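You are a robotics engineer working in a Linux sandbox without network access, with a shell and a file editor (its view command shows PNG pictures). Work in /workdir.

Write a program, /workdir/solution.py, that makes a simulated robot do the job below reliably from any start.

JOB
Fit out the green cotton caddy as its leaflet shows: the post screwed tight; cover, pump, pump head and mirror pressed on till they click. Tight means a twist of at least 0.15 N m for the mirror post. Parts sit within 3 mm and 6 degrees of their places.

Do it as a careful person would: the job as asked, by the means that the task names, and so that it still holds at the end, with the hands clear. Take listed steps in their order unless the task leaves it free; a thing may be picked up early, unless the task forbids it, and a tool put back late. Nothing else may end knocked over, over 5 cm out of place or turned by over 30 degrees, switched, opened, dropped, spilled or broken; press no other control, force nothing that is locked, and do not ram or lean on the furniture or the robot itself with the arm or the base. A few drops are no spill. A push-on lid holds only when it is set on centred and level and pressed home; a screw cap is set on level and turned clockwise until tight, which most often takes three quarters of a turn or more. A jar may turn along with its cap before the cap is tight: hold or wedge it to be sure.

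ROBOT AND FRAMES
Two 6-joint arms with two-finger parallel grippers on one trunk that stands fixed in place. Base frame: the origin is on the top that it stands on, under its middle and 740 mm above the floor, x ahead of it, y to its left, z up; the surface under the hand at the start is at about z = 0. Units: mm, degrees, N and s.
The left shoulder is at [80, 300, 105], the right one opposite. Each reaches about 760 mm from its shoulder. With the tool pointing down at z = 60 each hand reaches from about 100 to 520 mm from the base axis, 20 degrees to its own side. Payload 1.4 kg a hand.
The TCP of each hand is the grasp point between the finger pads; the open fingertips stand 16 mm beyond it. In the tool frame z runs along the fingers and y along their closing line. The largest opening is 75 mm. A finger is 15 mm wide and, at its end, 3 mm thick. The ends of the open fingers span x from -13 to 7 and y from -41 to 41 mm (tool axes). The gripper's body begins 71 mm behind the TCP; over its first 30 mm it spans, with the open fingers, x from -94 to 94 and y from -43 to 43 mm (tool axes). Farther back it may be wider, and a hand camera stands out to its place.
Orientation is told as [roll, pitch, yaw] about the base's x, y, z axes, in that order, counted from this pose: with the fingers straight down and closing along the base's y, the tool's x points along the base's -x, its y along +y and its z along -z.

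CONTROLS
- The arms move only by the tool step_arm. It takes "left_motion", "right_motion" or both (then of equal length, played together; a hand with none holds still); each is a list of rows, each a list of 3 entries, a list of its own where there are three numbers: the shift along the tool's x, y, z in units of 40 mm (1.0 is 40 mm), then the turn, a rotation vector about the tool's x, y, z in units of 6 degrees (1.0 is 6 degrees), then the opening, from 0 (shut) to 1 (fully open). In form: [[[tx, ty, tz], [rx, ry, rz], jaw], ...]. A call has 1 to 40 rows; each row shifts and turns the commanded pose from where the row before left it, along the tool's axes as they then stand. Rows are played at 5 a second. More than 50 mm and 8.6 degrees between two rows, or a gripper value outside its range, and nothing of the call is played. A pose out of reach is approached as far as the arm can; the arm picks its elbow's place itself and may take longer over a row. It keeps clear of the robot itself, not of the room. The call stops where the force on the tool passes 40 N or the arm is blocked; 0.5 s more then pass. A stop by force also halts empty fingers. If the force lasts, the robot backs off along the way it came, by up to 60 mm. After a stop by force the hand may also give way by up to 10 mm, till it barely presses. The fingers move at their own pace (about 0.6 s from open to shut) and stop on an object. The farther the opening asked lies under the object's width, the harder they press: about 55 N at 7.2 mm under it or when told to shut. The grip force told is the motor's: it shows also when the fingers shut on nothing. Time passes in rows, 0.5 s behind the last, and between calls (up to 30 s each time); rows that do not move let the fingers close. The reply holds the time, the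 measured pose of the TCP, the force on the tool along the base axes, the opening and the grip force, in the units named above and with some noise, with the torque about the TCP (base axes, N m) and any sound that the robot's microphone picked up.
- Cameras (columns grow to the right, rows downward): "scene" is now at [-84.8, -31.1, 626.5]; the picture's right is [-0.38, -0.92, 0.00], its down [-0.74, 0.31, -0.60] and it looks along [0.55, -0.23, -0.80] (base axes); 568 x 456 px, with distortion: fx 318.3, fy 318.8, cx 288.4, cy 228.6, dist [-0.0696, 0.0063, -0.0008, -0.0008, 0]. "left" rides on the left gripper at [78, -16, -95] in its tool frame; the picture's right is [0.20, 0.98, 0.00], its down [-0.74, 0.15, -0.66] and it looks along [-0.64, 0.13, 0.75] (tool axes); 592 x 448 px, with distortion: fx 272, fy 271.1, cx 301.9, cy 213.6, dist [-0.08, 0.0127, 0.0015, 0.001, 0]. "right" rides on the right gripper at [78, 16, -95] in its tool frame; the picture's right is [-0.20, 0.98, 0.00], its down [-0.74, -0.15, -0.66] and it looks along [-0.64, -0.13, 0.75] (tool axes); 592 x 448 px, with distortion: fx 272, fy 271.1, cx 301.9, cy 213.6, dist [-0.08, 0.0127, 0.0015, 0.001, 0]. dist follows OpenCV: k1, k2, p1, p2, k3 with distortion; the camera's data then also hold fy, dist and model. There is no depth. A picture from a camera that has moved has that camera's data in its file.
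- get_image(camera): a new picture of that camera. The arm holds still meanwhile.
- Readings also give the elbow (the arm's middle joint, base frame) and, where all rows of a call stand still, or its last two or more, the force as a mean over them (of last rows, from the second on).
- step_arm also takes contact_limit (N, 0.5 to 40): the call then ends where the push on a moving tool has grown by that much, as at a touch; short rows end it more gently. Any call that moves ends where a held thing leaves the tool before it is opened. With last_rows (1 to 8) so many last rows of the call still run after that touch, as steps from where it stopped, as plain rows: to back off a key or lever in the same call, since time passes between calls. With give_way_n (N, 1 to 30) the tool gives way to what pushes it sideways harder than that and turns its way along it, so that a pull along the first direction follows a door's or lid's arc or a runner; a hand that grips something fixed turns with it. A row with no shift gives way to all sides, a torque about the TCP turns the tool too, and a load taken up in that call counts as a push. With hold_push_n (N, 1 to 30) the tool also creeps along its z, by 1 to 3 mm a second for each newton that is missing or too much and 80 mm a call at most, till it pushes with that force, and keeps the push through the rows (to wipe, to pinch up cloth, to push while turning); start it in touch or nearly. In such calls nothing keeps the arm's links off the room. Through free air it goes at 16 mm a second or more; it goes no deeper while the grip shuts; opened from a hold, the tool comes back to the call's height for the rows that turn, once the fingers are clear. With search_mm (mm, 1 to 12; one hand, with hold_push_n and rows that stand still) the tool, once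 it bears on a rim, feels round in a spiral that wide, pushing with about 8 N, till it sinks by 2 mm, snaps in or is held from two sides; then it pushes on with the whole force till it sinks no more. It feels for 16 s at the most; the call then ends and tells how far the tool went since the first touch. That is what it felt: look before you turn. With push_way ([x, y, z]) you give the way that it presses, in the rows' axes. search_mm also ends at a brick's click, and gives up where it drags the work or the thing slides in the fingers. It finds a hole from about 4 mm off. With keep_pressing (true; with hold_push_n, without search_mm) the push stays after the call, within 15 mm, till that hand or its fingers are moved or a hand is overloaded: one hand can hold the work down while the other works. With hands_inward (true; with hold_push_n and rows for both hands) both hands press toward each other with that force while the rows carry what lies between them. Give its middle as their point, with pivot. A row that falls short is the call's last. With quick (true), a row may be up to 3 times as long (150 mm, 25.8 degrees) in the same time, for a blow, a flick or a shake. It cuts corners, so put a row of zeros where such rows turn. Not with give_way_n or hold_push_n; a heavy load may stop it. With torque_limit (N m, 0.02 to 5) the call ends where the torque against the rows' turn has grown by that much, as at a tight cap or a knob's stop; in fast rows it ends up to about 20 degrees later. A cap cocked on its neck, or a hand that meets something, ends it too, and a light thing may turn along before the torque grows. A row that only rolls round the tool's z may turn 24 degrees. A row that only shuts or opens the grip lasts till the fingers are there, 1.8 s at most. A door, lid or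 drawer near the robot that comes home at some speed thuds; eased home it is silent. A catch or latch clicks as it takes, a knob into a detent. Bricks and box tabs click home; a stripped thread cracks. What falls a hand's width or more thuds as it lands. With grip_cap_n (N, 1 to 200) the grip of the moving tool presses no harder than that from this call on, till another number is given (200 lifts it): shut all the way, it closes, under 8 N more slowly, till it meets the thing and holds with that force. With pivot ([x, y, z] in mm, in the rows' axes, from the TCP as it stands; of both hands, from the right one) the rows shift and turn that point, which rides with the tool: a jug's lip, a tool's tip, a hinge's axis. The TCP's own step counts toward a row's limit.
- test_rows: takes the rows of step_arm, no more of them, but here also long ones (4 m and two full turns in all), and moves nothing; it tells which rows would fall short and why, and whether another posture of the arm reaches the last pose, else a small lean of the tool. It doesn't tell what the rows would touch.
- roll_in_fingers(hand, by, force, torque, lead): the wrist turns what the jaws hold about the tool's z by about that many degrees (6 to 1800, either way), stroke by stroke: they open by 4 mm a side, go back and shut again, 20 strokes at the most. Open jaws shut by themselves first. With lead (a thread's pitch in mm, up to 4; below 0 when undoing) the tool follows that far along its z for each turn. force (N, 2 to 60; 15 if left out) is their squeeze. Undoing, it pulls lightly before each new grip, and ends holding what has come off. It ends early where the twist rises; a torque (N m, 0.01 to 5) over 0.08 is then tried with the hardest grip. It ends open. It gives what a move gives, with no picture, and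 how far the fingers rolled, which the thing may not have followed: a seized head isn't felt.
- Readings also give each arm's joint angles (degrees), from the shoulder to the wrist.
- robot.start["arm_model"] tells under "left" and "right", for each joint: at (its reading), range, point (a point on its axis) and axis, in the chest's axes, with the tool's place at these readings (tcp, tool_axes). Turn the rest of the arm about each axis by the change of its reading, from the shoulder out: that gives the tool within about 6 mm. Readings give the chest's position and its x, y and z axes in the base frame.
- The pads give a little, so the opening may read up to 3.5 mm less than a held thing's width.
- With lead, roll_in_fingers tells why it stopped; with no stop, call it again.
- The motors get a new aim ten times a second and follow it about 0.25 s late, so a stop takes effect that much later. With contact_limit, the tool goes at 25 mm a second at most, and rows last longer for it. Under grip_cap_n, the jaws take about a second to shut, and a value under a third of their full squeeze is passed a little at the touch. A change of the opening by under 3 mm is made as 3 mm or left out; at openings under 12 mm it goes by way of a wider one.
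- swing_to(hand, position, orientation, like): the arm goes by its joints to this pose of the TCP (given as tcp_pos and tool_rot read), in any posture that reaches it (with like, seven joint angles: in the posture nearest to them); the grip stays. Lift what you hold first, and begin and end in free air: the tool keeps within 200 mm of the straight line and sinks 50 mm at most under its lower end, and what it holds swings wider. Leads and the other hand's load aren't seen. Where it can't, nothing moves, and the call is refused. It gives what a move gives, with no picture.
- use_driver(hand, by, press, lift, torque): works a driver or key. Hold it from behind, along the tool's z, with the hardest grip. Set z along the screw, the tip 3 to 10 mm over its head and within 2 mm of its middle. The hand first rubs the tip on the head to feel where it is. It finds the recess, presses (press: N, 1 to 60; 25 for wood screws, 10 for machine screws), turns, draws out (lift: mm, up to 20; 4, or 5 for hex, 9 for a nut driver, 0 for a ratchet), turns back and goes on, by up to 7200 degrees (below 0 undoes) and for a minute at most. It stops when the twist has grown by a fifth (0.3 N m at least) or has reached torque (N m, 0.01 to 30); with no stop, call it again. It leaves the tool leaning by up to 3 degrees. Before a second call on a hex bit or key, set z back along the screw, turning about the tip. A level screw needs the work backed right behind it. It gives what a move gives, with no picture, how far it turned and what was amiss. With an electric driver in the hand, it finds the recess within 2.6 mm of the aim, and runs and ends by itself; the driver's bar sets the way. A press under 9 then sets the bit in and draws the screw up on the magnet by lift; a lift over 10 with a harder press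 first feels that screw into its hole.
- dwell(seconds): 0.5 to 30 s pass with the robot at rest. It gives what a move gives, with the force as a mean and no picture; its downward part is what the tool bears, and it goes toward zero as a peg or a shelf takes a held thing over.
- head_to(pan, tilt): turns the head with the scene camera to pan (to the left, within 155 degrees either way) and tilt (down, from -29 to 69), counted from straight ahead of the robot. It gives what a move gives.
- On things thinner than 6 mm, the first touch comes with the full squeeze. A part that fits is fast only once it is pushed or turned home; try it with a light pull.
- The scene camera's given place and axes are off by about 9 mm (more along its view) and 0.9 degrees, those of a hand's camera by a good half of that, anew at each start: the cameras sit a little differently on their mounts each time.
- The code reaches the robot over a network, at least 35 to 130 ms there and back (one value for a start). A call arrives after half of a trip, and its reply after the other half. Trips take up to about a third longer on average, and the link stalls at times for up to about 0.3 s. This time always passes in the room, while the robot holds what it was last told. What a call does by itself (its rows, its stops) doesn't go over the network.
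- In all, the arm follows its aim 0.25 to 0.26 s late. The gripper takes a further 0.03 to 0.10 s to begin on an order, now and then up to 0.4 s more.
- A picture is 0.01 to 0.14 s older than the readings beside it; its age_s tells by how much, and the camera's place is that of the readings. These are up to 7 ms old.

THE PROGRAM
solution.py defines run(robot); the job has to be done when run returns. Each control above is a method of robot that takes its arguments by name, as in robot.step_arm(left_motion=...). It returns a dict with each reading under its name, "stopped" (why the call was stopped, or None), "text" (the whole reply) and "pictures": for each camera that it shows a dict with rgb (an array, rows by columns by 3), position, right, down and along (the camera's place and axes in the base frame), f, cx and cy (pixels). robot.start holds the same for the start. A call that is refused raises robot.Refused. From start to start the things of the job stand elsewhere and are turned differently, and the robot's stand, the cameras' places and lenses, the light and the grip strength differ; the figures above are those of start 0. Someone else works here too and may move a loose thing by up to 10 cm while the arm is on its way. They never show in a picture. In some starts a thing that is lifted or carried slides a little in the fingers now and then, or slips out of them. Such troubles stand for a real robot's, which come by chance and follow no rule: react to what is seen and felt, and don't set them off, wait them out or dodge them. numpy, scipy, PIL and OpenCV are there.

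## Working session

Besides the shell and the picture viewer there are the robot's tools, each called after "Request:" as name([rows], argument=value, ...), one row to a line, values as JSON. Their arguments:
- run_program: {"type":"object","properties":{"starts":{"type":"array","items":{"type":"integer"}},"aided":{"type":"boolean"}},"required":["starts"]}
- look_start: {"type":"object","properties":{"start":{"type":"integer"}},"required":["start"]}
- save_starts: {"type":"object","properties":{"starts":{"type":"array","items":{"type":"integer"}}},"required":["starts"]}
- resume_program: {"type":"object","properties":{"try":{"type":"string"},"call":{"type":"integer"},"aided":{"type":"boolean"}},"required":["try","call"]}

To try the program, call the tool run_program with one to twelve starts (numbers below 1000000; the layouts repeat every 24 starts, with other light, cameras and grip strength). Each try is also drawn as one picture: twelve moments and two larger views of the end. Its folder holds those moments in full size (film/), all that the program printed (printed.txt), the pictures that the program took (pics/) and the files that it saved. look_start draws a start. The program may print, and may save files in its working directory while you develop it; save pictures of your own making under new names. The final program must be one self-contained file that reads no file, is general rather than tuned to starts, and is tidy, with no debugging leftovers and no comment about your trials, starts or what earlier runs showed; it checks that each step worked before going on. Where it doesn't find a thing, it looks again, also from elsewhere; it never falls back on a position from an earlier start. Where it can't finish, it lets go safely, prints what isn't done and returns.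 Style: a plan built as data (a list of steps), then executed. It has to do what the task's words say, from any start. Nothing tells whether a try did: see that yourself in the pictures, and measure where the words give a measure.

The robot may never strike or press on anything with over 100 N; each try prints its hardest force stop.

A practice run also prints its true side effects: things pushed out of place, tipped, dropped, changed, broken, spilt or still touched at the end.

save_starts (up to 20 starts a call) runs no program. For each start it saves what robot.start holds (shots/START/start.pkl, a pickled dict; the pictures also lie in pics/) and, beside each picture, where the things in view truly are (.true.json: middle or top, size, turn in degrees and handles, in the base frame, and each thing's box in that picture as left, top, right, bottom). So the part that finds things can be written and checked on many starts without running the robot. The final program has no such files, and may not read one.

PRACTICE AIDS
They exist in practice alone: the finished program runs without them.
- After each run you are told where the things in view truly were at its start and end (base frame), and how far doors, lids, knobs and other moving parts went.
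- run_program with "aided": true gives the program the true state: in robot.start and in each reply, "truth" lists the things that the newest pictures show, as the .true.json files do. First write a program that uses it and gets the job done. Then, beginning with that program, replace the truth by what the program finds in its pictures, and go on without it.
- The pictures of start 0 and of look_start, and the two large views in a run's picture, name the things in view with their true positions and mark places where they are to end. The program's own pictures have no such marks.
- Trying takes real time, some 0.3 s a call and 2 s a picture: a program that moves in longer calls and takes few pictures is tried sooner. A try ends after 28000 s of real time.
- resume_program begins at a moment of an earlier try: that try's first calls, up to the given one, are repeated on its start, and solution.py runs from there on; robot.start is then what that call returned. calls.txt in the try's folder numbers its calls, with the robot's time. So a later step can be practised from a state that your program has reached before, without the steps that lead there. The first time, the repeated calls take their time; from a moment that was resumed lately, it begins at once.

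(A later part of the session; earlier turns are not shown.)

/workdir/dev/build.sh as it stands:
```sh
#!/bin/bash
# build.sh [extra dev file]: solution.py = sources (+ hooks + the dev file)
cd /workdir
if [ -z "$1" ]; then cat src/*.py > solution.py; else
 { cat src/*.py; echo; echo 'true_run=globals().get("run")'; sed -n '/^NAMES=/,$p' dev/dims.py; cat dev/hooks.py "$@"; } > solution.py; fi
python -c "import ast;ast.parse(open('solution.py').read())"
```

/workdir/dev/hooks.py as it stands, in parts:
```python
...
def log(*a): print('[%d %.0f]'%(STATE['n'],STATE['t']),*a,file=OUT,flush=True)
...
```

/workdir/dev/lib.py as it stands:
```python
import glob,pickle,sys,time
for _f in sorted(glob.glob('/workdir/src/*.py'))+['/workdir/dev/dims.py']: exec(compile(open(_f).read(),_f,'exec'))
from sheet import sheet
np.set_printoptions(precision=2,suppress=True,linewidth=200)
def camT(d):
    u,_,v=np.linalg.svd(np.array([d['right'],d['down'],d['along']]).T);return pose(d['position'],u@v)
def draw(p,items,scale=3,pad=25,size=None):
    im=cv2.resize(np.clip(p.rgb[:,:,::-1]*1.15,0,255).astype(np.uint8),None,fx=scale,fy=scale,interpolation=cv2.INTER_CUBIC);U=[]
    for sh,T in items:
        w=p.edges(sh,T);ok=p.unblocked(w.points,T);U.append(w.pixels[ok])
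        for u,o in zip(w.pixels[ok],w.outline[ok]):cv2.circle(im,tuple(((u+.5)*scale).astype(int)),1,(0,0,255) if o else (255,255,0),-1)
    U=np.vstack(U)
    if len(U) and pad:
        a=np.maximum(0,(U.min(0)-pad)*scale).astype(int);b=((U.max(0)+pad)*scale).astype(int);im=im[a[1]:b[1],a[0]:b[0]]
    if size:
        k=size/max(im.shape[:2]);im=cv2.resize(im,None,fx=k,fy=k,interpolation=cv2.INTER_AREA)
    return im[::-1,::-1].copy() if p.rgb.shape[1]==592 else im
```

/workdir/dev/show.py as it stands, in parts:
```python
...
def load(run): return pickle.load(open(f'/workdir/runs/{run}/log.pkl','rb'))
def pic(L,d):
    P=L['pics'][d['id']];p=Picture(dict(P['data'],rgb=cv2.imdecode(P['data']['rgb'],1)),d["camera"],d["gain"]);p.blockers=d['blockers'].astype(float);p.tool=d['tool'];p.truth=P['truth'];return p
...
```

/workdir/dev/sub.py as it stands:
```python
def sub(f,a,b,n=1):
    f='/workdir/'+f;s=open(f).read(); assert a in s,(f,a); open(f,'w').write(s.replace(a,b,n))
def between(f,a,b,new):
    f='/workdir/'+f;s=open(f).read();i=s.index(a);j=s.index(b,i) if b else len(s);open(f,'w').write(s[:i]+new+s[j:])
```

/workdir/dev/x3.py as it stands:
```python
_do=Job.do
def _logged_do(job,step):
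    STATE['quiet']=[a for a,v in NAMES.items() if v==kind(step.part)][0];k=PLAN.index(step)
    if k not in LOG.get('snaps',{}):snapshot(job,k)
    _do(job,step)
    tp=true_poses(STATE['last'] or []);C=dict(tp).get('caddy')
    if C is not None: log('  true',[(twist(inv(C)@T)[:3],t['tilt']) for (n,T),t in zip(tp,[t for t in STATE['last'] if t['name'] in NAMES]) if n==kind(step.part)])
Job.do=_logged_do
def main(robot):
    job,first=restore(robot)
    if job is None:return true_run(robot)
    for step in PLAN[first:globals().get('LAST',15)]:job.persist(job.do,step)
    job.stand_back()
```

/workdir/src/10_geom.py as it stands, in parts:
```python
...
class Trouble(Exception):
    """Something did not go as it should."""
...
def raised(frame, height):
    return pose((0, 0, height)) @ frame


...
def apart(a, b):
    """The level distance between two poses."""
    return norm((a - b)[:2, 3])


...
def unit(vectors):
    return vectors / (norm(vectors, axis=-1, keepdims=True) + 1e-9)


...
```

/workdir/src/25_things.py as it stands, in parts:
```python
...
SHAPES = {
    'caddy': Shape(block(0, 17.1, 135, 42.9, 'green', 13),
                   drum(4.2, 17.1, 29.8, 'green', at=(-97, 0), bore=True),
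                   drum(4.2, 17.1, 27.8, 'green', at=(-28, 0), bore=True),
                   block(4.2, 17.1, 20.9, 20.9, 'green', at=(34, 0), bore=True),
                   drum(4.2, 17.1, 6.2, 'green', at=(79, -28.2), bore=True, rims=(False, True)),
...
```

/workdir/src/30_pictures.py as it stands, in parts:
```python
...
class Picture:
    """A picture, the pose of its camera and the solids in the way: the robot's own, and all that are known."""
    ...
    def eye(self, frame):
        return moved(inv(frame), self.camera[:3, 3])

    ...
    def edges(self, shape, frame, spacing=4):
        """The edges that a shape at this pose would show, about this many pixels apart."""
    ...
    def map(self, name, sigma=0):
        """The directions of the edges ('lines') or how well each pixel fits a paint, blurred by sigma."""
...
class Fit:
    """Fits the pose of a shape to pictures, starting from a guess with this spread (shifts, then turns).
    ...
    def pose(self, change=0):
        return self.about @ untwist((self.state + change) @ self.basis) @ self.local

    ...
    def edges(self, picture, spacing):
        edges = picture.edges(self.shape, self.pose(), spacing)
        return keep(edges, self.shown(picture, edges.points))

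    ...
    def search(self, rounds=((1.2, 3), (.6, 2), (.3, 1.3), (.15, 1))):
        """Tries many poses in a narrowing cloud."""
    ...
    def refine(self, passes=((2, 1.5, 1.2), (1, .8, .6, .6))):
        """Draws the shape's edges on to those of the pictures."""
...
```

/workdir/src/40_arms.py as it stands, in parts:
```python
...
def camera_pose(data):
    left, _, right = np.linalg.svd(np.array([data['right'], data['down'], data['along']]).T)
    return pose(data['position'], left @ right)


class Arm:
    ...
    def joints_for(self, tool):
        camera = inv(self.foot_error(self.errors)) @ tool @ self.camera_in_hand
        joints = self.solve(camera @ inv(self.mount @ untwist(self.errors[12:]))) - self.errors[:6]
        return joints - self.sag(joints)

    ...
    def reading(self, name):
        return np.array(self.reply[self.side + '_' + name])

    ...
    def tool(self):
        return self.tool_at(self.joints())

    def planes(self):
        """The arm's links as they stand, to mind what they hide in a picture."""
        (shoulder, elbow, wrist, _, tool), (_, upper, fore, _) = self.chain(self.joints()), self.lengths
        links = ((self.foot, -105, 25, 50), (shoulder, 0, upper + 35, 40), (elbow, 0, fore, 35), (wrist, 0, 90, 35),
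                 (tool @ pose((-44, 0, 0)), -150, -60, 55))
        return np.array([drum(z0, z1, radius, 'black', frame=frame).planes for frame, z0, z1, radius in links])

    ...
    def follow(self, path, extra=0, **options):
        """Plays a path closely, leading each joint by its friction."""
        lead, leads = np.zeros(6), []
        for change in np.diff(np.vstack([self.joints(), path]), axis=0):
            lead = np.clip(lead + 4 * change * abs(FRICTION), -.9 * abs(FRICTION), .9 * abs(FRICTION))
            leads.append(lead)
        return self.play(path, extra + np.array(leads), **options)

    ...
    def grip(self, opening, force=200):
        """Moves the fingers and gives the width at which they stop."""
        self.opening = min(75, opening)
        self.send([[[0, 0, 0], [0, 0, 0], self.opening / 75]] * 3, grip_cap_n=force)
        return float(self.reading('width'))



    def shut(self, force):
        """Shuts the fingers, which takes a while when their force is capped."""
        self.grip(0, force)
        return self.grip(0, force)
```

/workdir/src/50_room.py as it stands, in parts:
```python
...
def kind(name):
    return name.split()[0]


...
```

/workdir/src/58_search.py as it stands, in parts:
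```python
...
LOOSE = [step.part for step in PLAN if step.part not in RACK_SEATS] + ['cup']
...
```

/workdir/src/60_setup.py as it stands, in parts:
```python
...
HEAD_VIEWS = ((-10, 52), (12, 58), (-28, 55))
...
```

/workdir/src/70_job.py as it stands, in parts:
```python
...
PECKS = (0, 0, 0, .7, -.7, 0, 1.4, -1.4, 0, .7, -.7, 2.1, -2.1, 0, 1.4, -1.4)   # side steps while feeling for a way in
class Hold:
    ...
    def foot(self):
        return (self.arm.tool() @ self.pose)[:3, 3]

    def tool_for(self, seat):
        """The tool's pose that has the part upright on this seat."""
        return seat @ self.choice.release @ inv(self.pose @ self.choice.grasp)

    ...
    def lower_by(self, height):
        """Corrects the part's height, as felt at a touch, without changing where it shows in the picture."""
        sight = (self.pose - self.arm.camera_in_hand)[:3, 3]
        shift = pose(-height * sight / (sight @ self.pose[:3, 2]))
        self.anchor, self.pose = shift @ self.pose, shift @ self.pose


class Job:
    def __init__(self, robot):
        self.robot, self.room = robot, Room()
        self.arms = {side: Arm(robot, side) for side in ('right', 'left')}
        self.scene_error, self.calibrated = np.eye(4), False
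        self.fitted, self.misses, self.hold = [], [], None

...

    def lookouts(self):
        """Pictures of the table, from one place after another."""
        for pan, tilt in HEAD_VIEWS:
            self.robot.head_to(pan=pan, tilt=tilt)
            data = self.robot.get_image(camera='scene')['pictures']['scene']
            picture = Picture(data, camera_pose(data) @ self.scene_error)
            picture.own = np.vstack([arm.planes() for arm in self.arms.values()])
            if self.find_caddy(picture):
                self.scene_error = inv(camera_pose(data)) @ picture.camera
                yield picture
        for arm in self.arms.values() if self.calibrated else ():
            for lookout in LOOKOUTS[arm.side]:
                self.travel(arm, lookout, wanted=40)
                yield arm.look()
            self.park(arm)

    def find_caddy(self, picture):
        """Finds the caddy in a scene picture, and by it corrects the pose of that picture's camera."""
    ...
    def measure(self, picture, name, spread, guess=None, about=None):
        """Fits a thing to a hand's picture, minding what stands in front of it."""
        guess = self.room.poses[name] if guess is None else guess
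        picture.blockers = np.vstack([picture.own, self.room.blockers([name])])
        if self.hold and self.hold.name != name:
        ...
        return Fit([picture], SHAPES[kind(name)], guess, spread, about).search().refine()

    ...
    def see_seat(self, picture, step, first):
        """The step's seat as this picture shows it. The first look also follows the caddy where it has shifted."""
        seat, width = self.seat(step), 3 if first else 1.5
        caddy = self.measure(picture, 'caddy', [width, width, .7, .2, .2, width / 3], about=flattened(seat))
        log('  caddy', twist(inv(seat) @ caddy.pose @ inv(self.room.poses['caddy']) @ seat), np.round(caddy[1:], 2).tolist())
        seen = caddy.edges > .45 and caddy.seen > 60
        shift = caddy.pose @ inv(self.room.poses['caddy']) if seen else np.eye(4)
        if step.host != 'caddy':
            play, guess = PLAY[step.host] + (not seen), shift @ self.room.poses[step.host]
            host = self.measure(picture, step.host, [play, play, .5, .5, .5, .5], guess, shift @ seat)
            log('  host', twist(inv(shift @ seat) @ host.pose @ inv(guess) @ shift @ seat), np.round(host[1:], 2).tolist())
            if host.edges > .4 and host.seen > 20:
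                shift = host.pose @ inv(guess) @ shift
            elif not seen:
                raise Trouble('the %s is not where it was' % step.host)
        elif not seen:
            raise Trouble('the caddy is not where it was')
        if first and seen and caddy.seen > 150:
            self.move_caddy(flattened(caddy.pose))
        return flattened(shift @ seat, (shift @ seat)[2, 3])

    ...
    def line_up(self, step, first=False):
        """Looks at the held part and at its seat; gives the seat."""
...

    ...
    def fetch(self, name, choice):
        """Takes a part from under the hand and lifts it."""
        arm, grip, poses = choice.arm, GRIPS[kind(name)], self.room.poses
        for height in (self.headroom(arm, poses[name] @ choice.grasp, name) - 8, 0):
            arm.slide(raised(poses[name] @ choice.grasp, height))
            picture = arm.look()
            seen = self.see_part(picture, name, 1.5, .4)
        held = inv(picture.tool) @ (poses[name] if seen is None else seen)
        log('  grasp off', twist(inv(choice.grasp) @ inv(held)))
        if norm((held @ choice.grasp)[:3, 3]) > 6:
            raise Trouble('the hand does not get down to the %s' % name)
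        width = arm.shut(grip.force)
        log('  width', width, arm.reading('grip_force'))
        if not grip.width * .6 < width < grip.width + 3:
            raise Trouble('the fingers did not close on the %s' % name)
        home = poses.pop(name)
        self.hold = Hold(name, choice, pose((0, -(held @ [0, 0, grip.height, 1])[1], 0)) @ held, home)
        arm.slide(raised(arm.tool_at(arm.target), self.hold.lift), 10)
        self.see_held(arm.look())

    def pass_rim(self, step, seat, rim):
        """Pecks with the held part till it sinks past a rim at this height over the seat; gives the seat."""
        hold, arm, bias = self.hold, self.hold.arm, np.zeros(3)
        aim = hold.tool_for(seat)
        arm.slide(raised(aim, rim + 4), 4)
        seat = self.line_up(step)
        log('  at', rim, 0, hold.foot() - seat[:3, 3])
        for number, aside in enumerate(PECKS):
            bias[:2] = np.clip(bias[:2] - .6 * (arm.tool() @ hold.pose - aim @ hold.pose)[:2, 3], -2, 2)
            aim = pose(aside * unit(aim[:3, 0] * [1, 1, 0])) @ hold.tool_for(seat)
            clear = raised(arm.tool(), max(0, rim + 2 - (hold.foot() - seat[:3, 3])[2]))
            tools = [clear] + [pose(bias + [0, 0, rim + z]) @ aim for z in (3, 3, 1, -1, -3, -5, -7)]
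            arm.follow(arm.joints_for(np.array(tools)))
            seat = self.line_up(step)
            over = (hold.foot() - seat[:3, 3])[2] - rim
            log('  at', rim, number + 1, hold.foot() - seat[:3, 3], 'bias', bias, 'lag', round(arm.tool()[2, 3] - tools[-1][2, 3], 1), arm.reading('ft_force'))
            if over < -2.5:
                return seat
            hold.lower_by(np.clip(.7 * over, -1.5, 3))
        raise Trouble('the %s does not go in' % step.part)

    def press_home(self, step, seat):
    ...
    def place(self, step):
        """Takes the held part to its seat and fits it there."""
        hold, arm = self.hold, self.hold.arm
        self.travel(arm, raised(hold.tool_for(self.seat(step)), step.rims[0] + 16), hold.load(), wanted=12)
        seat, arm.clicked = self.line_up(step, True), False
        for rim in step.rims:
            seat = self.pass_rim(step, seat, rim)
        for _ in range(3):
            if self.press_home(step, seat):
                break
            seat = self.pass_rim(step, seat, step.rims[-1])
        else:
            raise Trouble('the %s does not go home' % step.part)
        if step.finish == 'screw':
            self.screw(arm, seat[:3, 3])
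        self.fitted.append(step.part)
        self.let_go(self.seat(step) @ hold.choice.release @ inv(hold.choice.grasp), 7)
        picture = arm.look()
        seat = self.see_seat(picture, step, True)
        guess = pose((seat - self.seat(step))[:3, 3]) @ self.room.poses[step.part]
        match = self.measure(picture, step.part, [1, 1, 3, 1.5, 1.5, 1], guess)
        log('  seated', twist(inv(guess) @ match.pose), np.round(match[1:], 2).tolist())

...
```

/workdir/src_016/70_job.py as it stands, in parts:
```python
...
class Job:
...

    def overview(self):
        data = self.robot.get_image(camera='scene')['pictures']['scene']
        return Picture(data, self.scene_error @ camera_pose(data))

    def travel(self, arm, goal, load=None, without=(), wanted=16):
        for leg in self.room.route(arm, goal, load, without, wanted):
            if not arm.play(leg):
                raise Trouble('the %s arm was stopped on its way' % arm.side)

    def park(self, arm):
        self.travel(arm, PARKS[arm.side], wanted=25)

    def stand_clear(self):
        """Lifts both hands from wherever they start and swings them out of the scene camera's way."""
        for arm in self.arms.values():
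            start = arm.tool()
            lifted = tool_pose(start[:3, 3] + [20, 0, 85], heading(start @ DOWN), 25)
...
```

```bash
cd /workdir; sed -n '41,56p' runs/019_start5/out.txt | cut -c1-200; grep -n "TRUTH" runs/019_start5/out.txt | head; echo; sed -n '322,346p;405,440p' runs/019_start1/out.txt | cut -c1-200; cd dev; python show.py 019_start1 463:pump:head 467:pump:head 473:pump:head 479:pump:head
```

```text
[123 250]    SAYS step_arm stopped in row 11 (right hand): the held thing left the tool; the commanded pose is now the measured one stopped in row 11 (right hand): the held thing left the tool; the co
[123 250] TROUBLE the right arm was stopped on its way
[128 257] SURVEY missing [] cadd 0 leaf -1 rack -1 pump 2 brus 3 spat 6 mirr 7 dish 1 post 1 pot 1 bott 3 tube 5 pads 2 pads 2 bund 2 cove 3 head 6 lid 2 cup -1
[128 257] STEP post right tilt 0 cost 1.8
[132 273]   part cover [ 0.3  1.7 -0.5  0.   0.   0. ] [0.65, 0.93, 80.0]
[132 273]   part post [ 1.3 -1.3 -0.3  0.   0.   0. ] [0.62, 1.0, 179.0]
[132 273]  replan post right tilt 0 cost 1.8
[134 274]   part post [-0.4 -0.4 -0.3  0.   0.   0. ] [0.61, 1.0, 189.0]
[136 277]   part post [ 0.  -0.1 -0.4  0.   0.   0. ] [0.61, 0.97, 228.0]
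[136 277]   grasp off [ 0.7  0.1 -0.3 -0.1  0.1  0.1]
[138 280]   width 21.1 31.3
[140 281]   held [ 0.1 -0.1 -0.2 -0.1 -0.1  0. ] [0.62, 0.94, 213.0] wide [ 0.9 -0.2 -1.1 -0.2  0.2  0. ] 0.63 21.1
[142 287]   held [ 0.2 -0.1 -0.1 -0.  -0.1 -0. ] [0.62, 0.73, 213.0] wide [ 0.6 -0.2 -0.7  0.   0.1 -0. ] 0.62 21.1
[142 287]   caddy [-0.  -1.6 -0.2  0.  -0.1  0.1] [0.74, 0.96, 291.0]
[144 289]   held [ 0.1 -0.  -0.1 -0.1 -0.1 -0. ] [0.61, 0.75, 213.0] wide [ 0.5 -0.1 -0.5 -0.   0.  -0. ] 0.62 21.1
[144 289]   caddy [ 0.1  0.6 -0.2  0.  -0.1  0. ] [0.73, 0.93, 294.0]

[446 890]   host [-0.8 -0.8  0.1  0.   0.1  0. ] [0.5, 0.15, 163.0]
[446 890]   seated [-0.   0.  -0.2  0.1  0.1 -0. ] [0.8, 0.84, 185.0]
[446 890]   true [(array([-29.1,  -0.5,  35. ]), 0)]
[446 890] SNAP 10
[446 890] STEP head right tilt 15 cost 2.7
[451 898]   part head [ 1.4 -0.3  0.1  0.   0.   0. ] [0.53, 0.82, 105.0]
[451 898]  replan head right tilt 15 cost 2.8
[453 901]   part head [-0.1 -0.1 -0.2  0.   0.   0. ] [0.52, 0.85, 115.0]
[455 903]   part head [ 0.3 -0.  -0.5  0.   0.   0. ] [0.5, 0.83, 126.0]
[455 903]   grasp off [ 0.7  1.4 -2.8  0.1  0.   0.1]
[457 906]   width 32.6 45.7
[459 907]   held [ 1.9 -0.2  1.1 -0.1  0.1  0. ] [0.49, 0.83, 123.0] wide [ 1.5 -0.1  1.4 -0.1  0.3  0. ] 0.49 32.6
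[461 910]   held [ 1.9 -0.2  1.  -0.1  0.2  0. ] [0.55, 0.93, 119.0] wide [ 1.7 -0.2  1.3 -0.1  0.3  0. ] 0.55 32.6
[461 910]   caddy [-0.4 -0.7  0.2  0.   0.1  0. ] [0.61, 1.0, 311.0]
[461 910]   host [-0.  -0.3 -0.2  0.1  0.2 -0. ] [0.72, 0.97, 131.0]
[463 913]   held [ 2.  -0.2  1.  -0.1  0.2  0. ] [0.56, 0.94, 123.0] wide [ 1.9 -0.2  1.1 -0.1  0.2  0. ] 0.56 32.6
[463 913]   caddy [-0.2  0.2  0.2  0.   0.1 -0.1] [0.62, 1.0, 336.0]
[463 913]   host [ 0.  -0.3 -0.2  0.   0.1  0. ] [0.65, 0.88, 130.0]
[463 913]   at 9 0 [ 0.6  1.1 15.5]
[465 916]   held [ 1.9 -0.2  1.   0.1  0.1 -0. ] [0.61, 0.94, 123.0] wide [ 1.6 -0.2  1.3  0.1  0.2  0. ] 0.61 32.6
[465 916]   caddy [-0.1  0.2  0.   0.   0.1 -0.1] [0.62, 1.0, 352.0]
[465 916]   host [-0.1 -0.4 -0.2  0.   0.1 -0. ] [0.67, 0.84, 112.0]
[465 916]   at 9 1 [-0.   1.5  7.1] bias [-0.4 -0.8  0. ] lag 4.9 [2.6 2.1 3.5]
[467 920]   held [ 0.5 -0.  -0.5  0.   0.5  0. ] [0.58, 0.93, 117.0] wide [ 1.3 -0.2 -1.1  0.   0.2  0. ] 0.6 32.6
[467 920]   caddy [ 0.6  0.7 -0.   0.   0.1 -0.2] [0.63, 0.92, 344.0]
[495 965] TROUBLE the head does not go in
[509 992] SURVEY missing [] cadd 0 leaf -1 rack -1 brus 2 spat 3 mirr 4 dish 0 post 1 pot 1 bott 1 tube 2 pads 2 pads 2 bund 2 pump 1 cove 1 head 6 lid 3 cup -1
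[509 992] STEP head right tilt 15 cost 2.6
[513 1002]   part head [ 4.9 -3.   0.   0.   0.   0. ] [0.52, 0.83, 105.0]
[513 1002]  replan head right tilt 15 cost 2.8
[515 1004]   part head [ 0.2 -0.7 -0.2  0.   0.   0. ] [0.52, 0.8, 116.0]
[517 1006]   part head [ 0.2  0.6 -0.5  0.   0.   0. ] [0.54, 0.81, 126.0]
[517 1006]   grasp off [-0.5 -0.7 -1.3 -0.1  0.1  0.2]
[519 1009]   width 32.5 45.8
[521 1010]   held [ 1.7 -0.3  1.3 -0.1 -0.1  0. ] [0.49, 0.83, 123.0] wide [ 1.  -0.1  1.9 -0.3  0.3  0. ] 0.51 32.5
[523 1014]   held [ 1.7 -0.2  1.3 -0.2  0.1  0. ] [0.54, 0.92, 119.0] wide [ 1.1 -0.1  1.8 -0.2  0.3  0. ] 0.55 32.5
[523 1014]   caddy [0.2 0.3 0.3 0.  0.1 0. ] [0.62, 0.93, 304.0]
[523 1014]   host [-0.5  0.4 -0.1  0.1  0.1 -0. ] [0.71, 0.97, 130.0]
[525 1016]   held [ 1.7 -0.3  1.3 -0.1  0.   0. ] [0.55, 0.93, 120.0] wide [ 1.1 -0.2  1.8 -0.   0.3  0. ] 0.56 32.5
[525 1016]   caddy [ 0.1 -0.1  0.1  0.   0.1 -0.1] [0.62, 1.0, 337.0]
[525 1016]   host [-0.6  0.4 -0.1  0.1  0.1  0. ] [0.65, 0.94, 131.0]
[525 1016]   at 9 0 [-0.1 -0.7 13.9]
[527 1019]   held [ 1.6 -0.3  1.3 -0.1  0.2  0. ] [0.59, 0.94, 119.0] wide [ 1.  -0.1  1.9 -0.1  0.5  0. ] 0.6 32.5
[527 1019]   caddy [-0.   0.1  0.1  0.   0.1 -0.1] [0.62, 1.0, 353.0]
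[527 1019]   host [-0.3 -0.2 -0.1  0.   0.1 -0. ] [0.74, 0.84, 110.0]
[527 1019]   at 9 1 [1.  0.3 4.2] bias [0.2 0.4 0. ] lag 2.2 [ 2.3 -0.2  7. ]
[529 1022]   push 8 [ 1.4 -1.1  2.1] [-0.3  1.8 10.1]
[530 1024]    SAYS step_arm None heard: snap
[530 1024]   push 12 [ 1.3 -1.3 -2.1] [-0.1  0.9  9.8]
[531 1024]   low [ 1.6 -0.7 -1.5]
[535 1028]   caddy [ 1.   0.6  0.2  0.   0.1 -0.3] [0.61, 0.93, 303.0]
[535 1028]   host [-0.3 -0.1  0.   0.1  0.1 -0. ] [0.7, 0.84, 68.0]
[535 1028]   seated [ 0.  -0.1 -0.8  0.2 -0.   0. ] [0.7, 0.98, 111.0]
[535 1028]   true [(array([33.1, -0.1, 83. ]), 0)]
[535 1028] SNAP 11
[535 1028] STEP lid left tilt 10 cost 2.7
[541 1042]   part lid [-0.6 -1.  -0.3  0.   0.   0. ] [0.72, 0.97, 199.0]
[541 1042]  replan lid left tilt 10 cost 2.7
[543 1044]   part lid [-0.3 -0.3 -0.4  0.   0.   0. ] [0.71, 0.98, 223.0]
[545 1046]   part lid [ 0.2  0.1 -0.4  0.   0.   0. ] [0.66, 0.96, 247.0]
[545 1046]   grasp off [-0.1 -0.5 -2.7  0.3 -0.3 -0. ]
```

View /workdir/v/s.png

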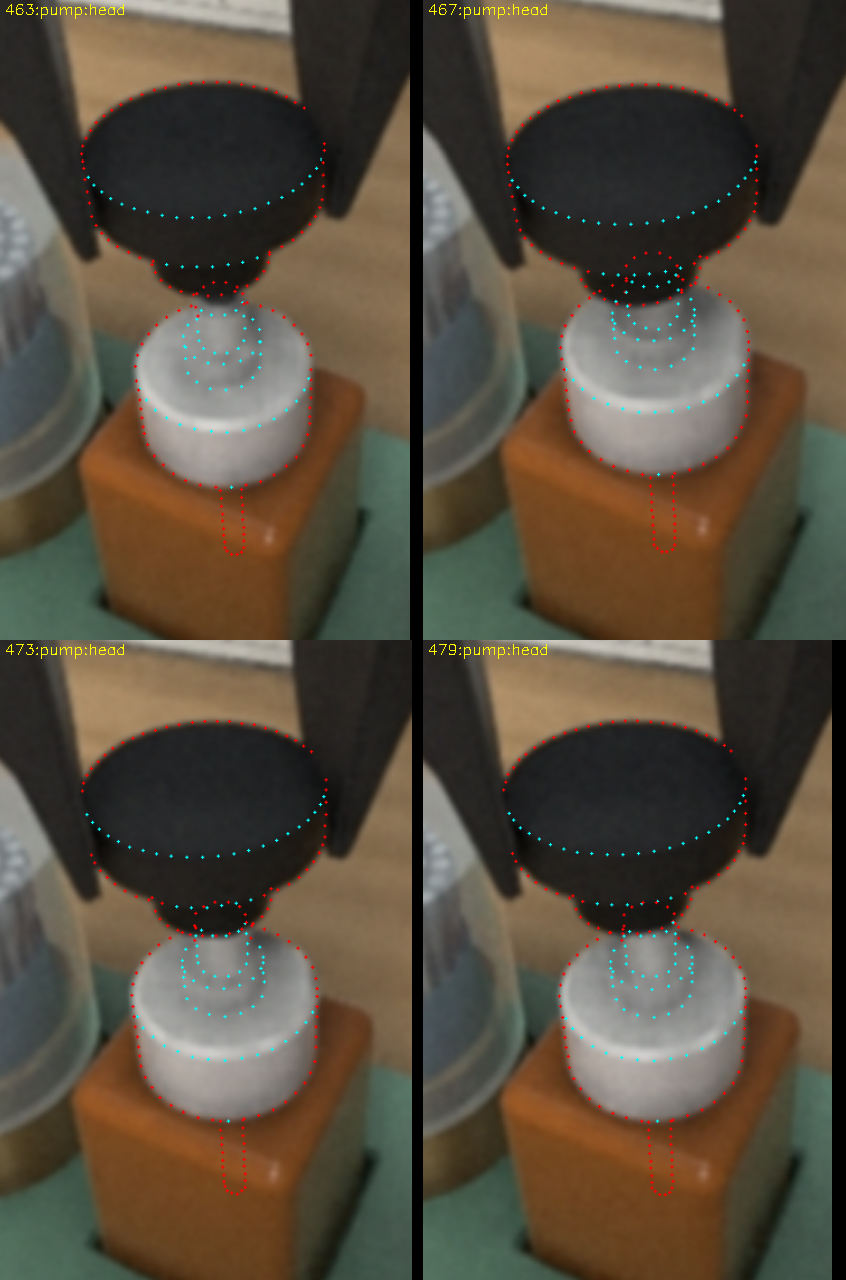

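```bash
cd /workdir/dev; python show.py 019_start2 283:caddy 283; cd ..; for s in 1 5 6 7 9 11; do grep -h "  caddy" runs/019_start$s/out.txt | sed 's/.*\] \[//' | awk -F, -v s=$s '{v[NR]=$1} END{n=asort(v); print s, n, v[1],v[2],v[3],v[int(n/10)],v[int(n/2)]}' 2>/dev/null || true; done; python - <<'E'
import re,glob,numpy as np
for key in ('caddy','host','held','seated'):
    v=[]
    for f in glob.glob('/workdir/runs/019_start*/out.txt'):
        step=''
        for l in open(f):
            m=re.search(r'STEP (\w+)',l)
            if m:step=m.group(1)
            m=re.search(r'\]   '+key+r' \[[^\]]*\] \[([^\]]*)\]',l)
            if m:v.append((*map(float,m.group(1).split(',')),step,f[-15:-8]))
    v.sort();print(key,len(v),'median',v[len(v)//2][0],[x for x in v if x[4][-2:]!='t2' and x[4][-2:]!='t0'][:8])
E
```

```text
1 84 0.44 0.46 0.46 0.48 0.62
5 69 0.46 0.46 0.47 0.49 0.61
6 65 0.45 0.47 0.47 0.48 0.57
7 64 0.5 0.51 0.51 0.55 0.63
9 64 0.41 0.43 0.45 0.47 0.6
11 64 0.48 0.48 0.49 0.51 0.59
caddy 432 median 0.61 [(0.41, 0.92, 209.0, 'cover', '_start9'), (0.43, 0.88, 203.0, 'cover', '_start9'), (0.44, 0.88, 302.0, 'lid', '_start1'), (0.45, 0.67, 403.0, 'tube', '_start9'), (0.45, 0.76, 216.0, 'cover', '_start6'), (0.45, 0.83, 195.0, 'cover', '_start9'), (0.45, 0.95, 213.0, 'cover', '_start9'), (0.46, 0.66, 436.0, 'tube', '_start1')]
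host 239 median 0.65 [(0.3, 0.13, 186.0, 'cover', '_start5'), (0.32, 0.25, 176.0, 'cover', '_start5'), (0.33, 0.16, 187.0, 'cover', '_start9'), (0.33, 0.31, 183.0, 'cover', '_start9'), (0.33, 0.55, 174.0, 'cover', '_start6'), (0.37, 0.46, 183.0, 'cover', 'start11'), (0.37, 0.82, 81.0, 'pump', '_start9'), (0.37, 0.85, 92.0, 'pump', '_start9')]
held 440 median 0.6 [(0.39, 0.51, 247.0, 'bottle', '_start7'), (0.42, 0.63, 289.0, 'bottle', '_start1'), (0.42, 0.67, 280.0, 'bottle', '_start5'), (0.42, 0.73, 169.0, 'pads', '_start5'), (0.43, 0.52, 287.0, 'bottle', 'start11'), (0.43, 0.55, 239.0, 'bottle', '_start5'), (0.43, 0.58, 251.0, 'bottle', '_start1'), (0.43, 0.63, 270.0, 'bottle', '_start1')]
seated 94 median 0.67 [(0.4, 0.48, 129.0, 'bundle', 'start11'), (0.41, 0.67, 134.0, 'bundle', '_start9'), (0.45, 0.42, 281.0, 'mirror', '_start9'), (0.45, 0.76, 134.0, 'bundle', '_start1'), (0.46, 0.43, 274.0, 'mirror', '_start7'), (0.46, 0.5, 210.0, 'bottle', '_start5'), (0.46, 0.74, 132.0, 'bundle', '_start5'), (0.48, 0.49, 279.0, 'mirror', '_start5')]
```

View /workdir/v/s.png

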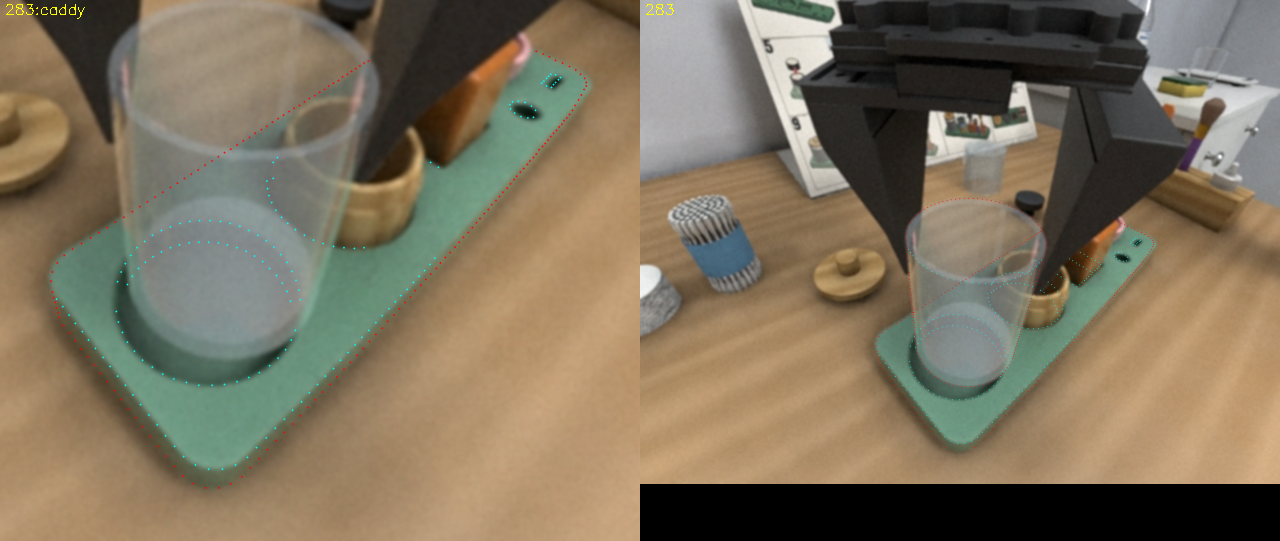

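```bash
cd /workdir/dev; cat > f1.py <<'E'
from show import *
rng=np.random.default_rng(0);res={}
for run in sys.argv[1:]:
    L=load(run);F=[f for f in L['fits'] if f['pics'][0]['id'] is not None and f['name'] in SHAPES and f['pics'][0]['tool'] is not None and f['n']>90]
    for f in [F[k] for k in rng.choice(len(F),70,replace=False)]:
        if f['match'][1]<.28:continue
        p=pic(L,f['pics'][0]);sp=np.zeros(6);sp[np.argmax(abs(f['basis']),1)]=abs(f['basis']).max(1)
        for d in (8,20,60):
            a=rng.uniform(0,6.3);S=pose((d*np.cos(a),d*np.sin(a),0))
            m=Fit([p],SHAPES[f['name']],S@f['guess'],sp,S@f['about']).search().refine()
            if apart(m.pose,f['match'][0])>3 and m.seen>30:res.setdefault(f['name'],[]).append((round(m.edges,2),round(m.colour,2),d,round(f['match'][1],2)))
for k,v in res.items():v.sort(reverse=True);print(k,len(v),[tuple(map(float,x)) for x in v[:5]],'median',v[len(v)//2][0])
E
python f1.py 019_start1 019_start9 019_start5
```

```text
mirror 33 [(0.39, 0.45, 8.0, 0.48), (0.28, 0.45, 8.0, 0.5), (0.24, 0.5, 20.0, 0.53), (0.23, 0.12, 60.0, 0.52), (0.21, 0.57, 8.0, 0.51)] median 0.15
post 25 [(0.34, 0.86, 8.0, 0.54), (0.28, 0.07, 20.0, 0.64), (0.27, 0.69, 8.0, 0.64), (0.27, 0.43, 8.0, 0.64), (0.26, 0.59, 8.0, 0.62)] median 0.19
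cover 14 [(0.29, 0.34, 60.0, 0.71), (0.28, 0.92, 8.0, 0.67), (0.27, 0.71, 8.0, 0.71), (0.26, 0.92, 8.0, 0.68), (0.26, 0.27, 60.0, 0.84)] median 0.23
head 46 [(0.32, 0.86, 8.0, 0.6), (0.27, 0.5, 20.0, 0.63), (0.23, 0.0, 60.0, 0.64), (0.23, 0.0, 60.0, 0.6), (0.22, 0.88, 8.0, 0.6)] median 0.14
brush 23 [(0.45, 0.77, 8.0, 0.6), (0.28, 0.7, 8.0, 0.58), (0.27, 0.97, 20.0, 0.54), (0.24, 0.12, 60.0, 0.58), (0.2, 0.03, 60.0, 0.71)] median 0.14
pump 45 [(0.61, 0.98, 8.0, 0.73), (0.59, 0.96, 8.0, 0.73), (0.58, 0.81, 60.0, 0.64), (0.36, 0.69, 60.0, 0.66), (0.31, 0.73, 20.0, 0.69)] median 0.19
bottle 25 [(0.36, 0.79, 8.0, 0.37), (0.35, 0.6, 8.0, 0.47), (0.32, 0.63, 20.0, 0.47), (0.3, 0.72, 8.0, 0.45), (0.28, 0.72, 8.0, 0.5)] median 0.18
caddy 106 [(0.71, 0.89, 20.0, 0.82), (0.64, 1.0, 60.0, 0.82), (0.57, 0.95, 8.0, 0.73), (0.56, 1.0, 8.0, 0.64), (0.55, 0.92, 8.0, 0.6)] median 0.18
pads 50 [(0.34, 0.74, 8.0, 0.51), (0.34, 0.72, 8.0, 0.67), (0.33, 0.78, 8.0, 0.64), (0.33, 0.74, 20.0, 0.51), (0.32, 0.81, 20.0, 0.66)] median 0.17
dish 27 [(0.36, 0.66, 8.0, 0.53), (0.33, 0.79, 8.0, 0.52), (0.31, 0.82, 8.0, 0.6), (0.26, 0.78, 8.0, 0.53), (0.26, 0.53, 8.0, 0.52)] median 0.18
bundle 22 [(0.32, 0.48, 8.0, 0.41), (0.31, 0.5, 8.0, 0.4), (0.29, 0.29, 20.0, 0.41), (0.27, 0.24, 60.0, 0.49), (0.26, 0.43, 60.0, 0.51)] median 0.2
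lid 29 [(0.39, 0.85, 8.0, 0.65), (0.32, 0.61, 8.0, 0.65), (0.31, 0.93, 8.0, 0.66), (0.27, 0.88, 8.0, 0.63), (0.26, 0.76, 20.0, 0.7)] median 0.19
spatula 15 [(0.79, 0.97, 8.0, 0.79), (0.71, 0.66, 8.0, 0.78), (0.59, 0.76, 20.0, 0.86), (0.51, 0.94, 20.0, 0.67), (0.47, 1.0, 8.0, 0.66)] median 0.25
pot 23 [(0.42, 0.06, 8.0, 0.47), (0.41, 0.4, 8.0, 0.54), (0.3, 0.87, 8.0, 0.62), (0.27, 0.92, 20.0, 0.63), (0.24, 0.91, 8.0, 0.6)] median 0.19
tube 24 [(0.74, 0.99, 20.0, 0.72), (0.72, 0.95, 8.0, 0.75), (0.65, 0.98, 8.0, 0.72), (0.55, 0.96, 8.0, 0.8), (0.51, 0.57, 8.0, 0.78)] median 0.25
```

```bash
cd /workdir/dev; python - <<'E'
from show import *
L=load('019_start5')
for c in L['calls']:
    if 119<=c['n']<=126 and c['name']=='step_arm':print(c['n'],c['rd']['t'],len(c['k'].get('right_motion',[])),c['rd']['right_tcp_pos'],c['rd']['right_width'],c['rd']['right_grip_force'],[l for l in c['rd']['text'].split('\n') if 'heard' in l])
for p in L['pics']:
    if 118<=p['n']<=132:print(p['n'],[(t['centre'],t['tilt']) for t in p['truth'] if 'post' in t['name']])
c=[c for c in L['calls'] if c['n']==123][0];print(np.array([r[0] for r in c['k']['right_motion']])*40)
E
cd ..; grep -c SLID runs/019*/out.txt;  grep -h -B1 SLID runs/019*/out.txt | cut -c1-200; grep -h TRUTH runs/019_start{7,11,6,9,1}/out.txt | cut -c1-150
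```

```text
119 244.5 3 [294.0, -354.5, 81.7] 21.4 26.0 []
120 245.7 3 [294.0, -354.5, 81.7] 21.4 26.1 []
121 246.7 2 [295.4, -354.1, 100.3] 21.4 26.3 []
123 250.4 24 [247.5, -310.5, 132.7] 0.0 39.8 []
124 251.8 3 [247.5, -310.6, 132.7] 12.0 0.0 []
125 253.5 5 [248.6, -309.2, 217.1] 12.0 0.1 []
126 256.3 11 [192.7, -504.2, 220.1] 12.0 0.0 []
118 [([296.0, -355.0, 49.0], 0)]
122 [([298.0, -355.0, 66.0], 0)]
128 [([265.0, -322.0, 49.0], 0)]
132 [([265.0, -322.0, 49.0], 0)]
[[ 7.51  4.47 -2.42]
 [ 7.13  5.03 -2.47]
 [ 6.11  4.54 -3.61]
 [ 5.7   4.98 -3.69]
 [ 4.69  4.63 -2.81]
 [ 4.3   4.96 -2.87]
 [ 3.01  4.47 -2.09]
 [ 2.65  4.68 -2.12]
 [ 1.18  4.04 -1.51]
 [ 0.87  4.11 -1.51]
 [-0.67  3.33 -1.05]
 [-0.92  3.27 -1.05]
 [-2.44  2.38 -0.7 ]
 [-2.62  2.19 -0.69]
 [-4.04  1.25 -0.39]
 [-4.13  0.95 -0.39]
 [-5.4   0.02 -0.08]
 [-5.38 -0.39 -0.11]
 [-6.45 -1.23  0.24]
 [-6.34 -1.72  0.2 ]
 [-7.19 -2.38  0.58]
 [-6.99 -2.93  0.51]
 [-7.62 -3.34  0.88]
 [-7.35 -3.92  0.79]]
runs/019_start0/out.txt:0
runs/019_start1/out.txt:1
runs/019_start11/out.txt:0
runs/019_start2/out.txt:0
runs/019_start5/out.txt:1
runs/019_start6/out.txt:0
runs/019_start7/out.txt:0
runs/019_start9/out.txt:0
[335 674]   held [ 0.9 -0.1  1.3 -0.1 -4.4 -0. ] [0.44, 0.73, 162.0] wide [ 1.3  0.1  2.5 -0.8 -0.1 -0. ] 0.59 48.9
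[335 674]   SLID
--
[368 686]   held [ 0.6  0.3 -0.8 -0.   0.5  0. ] [0.42, 0.73, 169.0] wide [ 2.8  0.3 -1.1  0.4  4.2 -0. ] 0.58 49.0
[368 686]   SLID
[85 202]    TRUTH bud cover [382.0, -152.0, 27.0] -> [375.0, -87.0, 27.0] yaw -102.0 tilt 0
[87 207]    TRUTH bud cover [375.0, -87.0, 27.0] -> [374.0, -76.0, 27.0] yaw -103.0 tilt 0
[95 216]    TRUTH bud cover [374.0, -76.0, 27.0] -> [364.0, -77.0, 27.0] yaw -102.0 tilt 0
```

```bash
cd /workdir; python - <<'E'
exec(open('/workdir/dev/sub.py').read())
f='src/70_job.py'
sub(f,"seen = caddy.edges > .45 and caddy.seen > 60","seen = caddy.edges > .35 and caddy.seen > 60")
sub(f,"if host.edges > .4 and host.seen > 20:","if host.edges > .35 and host.seen > 20:")
between(f,"        for number, aside in enumerate(PECKS):","        raise Trouble('the %s does not go in'",'''        for number, aside in enumerate(PECKS):
            aim = pose(aside * unit(aim[:3, 0] * [1, 1, 0])) @ hold.tool_for(seat)
            clear = raised(arm.tool(), max(0, rim + 2 - (hold.foot() - seat[:3, 3])[2]))
            arm.follow(arm.joints_for(np.array([clear] + [pose(bias + [0, 0, rim + z]) @ aim for z in (5, 5, 3)])))
            free = hold.foot() - seat[:3, 3]
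            bias[:2] = np.clip(bias[:2] - .7 * (arm.tool() @ hold.pose - aim @ hold.pose)[:2, 3], -2, 2)
            arm.follow(arm.joints_for(np.array([pose(bias + [0, 0, rim + z]) @ aim for z in (2, 1, -1, -3, -5, -7)])))
            seat = self.line_up(step)
            over = (hold.foot() - seat[:3, 3])[2] - rim
            log('  at', rim, number + 1, hold.foot() - seat[:3, 3], 'free', free, 'bias', bias, arm.reading('ft_force'))
            if over < -2.5:
                return seat
            hold.lower_by(np.clip(.7 * over, 0, 3))
''')
sub(f,"""                break
            seat = self.pass_rim(step, seat, step.rims[-1])
""","""                break
            over = (hold.foot() - seat[:3, 3])[2] - step.rims[-1]
            hold.lower_by(over * (abs(over) < 4))
            seat = self.pass_rim(step, seat, step.rims[-1])
""")
sub(f,"""        width = arm.shut(grip.force)
""","""        self.watch()
        width = arm.shut(grip.force)
""")
between(f,"        for pan, tilt in HEAD_VIEWS:","            if self.find_caddy(picture):","""        for pan, tilt in HEAD_VIEWS:
            self.robot.head_to(pan=pan, tilt=tilt)
            picture = self.overview()
""")
sub(f,"self.scene_error = inv(camera_pose(data)) @ picture.camera","self.scene_error = inv(camera_pose(picture.data)) @ picture.camera")
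sub(f,"    def lookouts(self):",'''    def overview(self):
        data = self.robot.get_image(camera='scene')['pictures']['scene']
        picture = Picture(data, camera_pose(data) @ self.scene_error, self.scene_gain)
        picture.own = np.vstack([arm.planes() for arm in self.arms.values()])
        self.scene_gain = picture.gain
        return picture

    def watch(self):
        picture, rows = self.overview(), []
        for name, frame in self.room.poses.items():
            if name in LOOSE + ['caddy'] and name not in self.fitted:
                match = self.measure(picture, name, [3, 3, 0, 0, 0, 10 * (name == 'bottle')])
                rows.append((name, round(match.edges, 2), round(match.colour, 2), round(match.seen / len(picture.edges(SHAPES[kind(name)], frame, 3).points), 2)))
        log('  WATCH', rows)

    def lookouts(self):''')
sub(f,"self.scene_error, self.calibrated = np.eye(4), False","self.scene_error, self.scene_gain, self.calibrated = np.eye(4), None, False")
E
dev/build.sh dev/x3.py; cat dev/tab.py
```

```text
# tab.py RUN : per step, attempts at each rim, end heights and troubles
import sys,glob,re,collections
T=collections.OrderedDict();runs=sorted(glob.glob(f'/workdir/runs/{sys.argv[1]}_*'),key=lambda s:int(s.split('start')[1]))
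for r in runs:
    cur=None;last={}
    for l in open(r+'/out.txt'):
        m=re.search(r'STEP (.*) (left|right) tilt (\d+)',l)
        if m:
            cur=T.setdefault(m[1],{});again=r in cur;cur[r]=cur.get(r,'')+('|' if again else '')+m[2][0]+m[3];last={}
        elif cur is not None:
            m=re.search(r'  at (\d+) (\d+) \[(.*?)\]',l)
            if m:
                if m[1] in last:cur[r]=cur[r][:cur[r].rindex(' ')]
                last[m[1]]=1;cur[r]+=' %s@%.0f'%(m[2],float(m[3].split()[2]))
            m=re.search(r'  low \[(.*?)\]',l)
            if m:cur[r]+=' z%.0f'%float(m[1].split()[2])
            if 'TROUBLE' in l:cur[r]+='!'
print(' '*8+''.join('%-18s'%r.split('_')[1] for r in runs))
for n,d in T.items():print('%-8s'%n+''.join('%-17s '%d.get(r,'') for r in runs))
```

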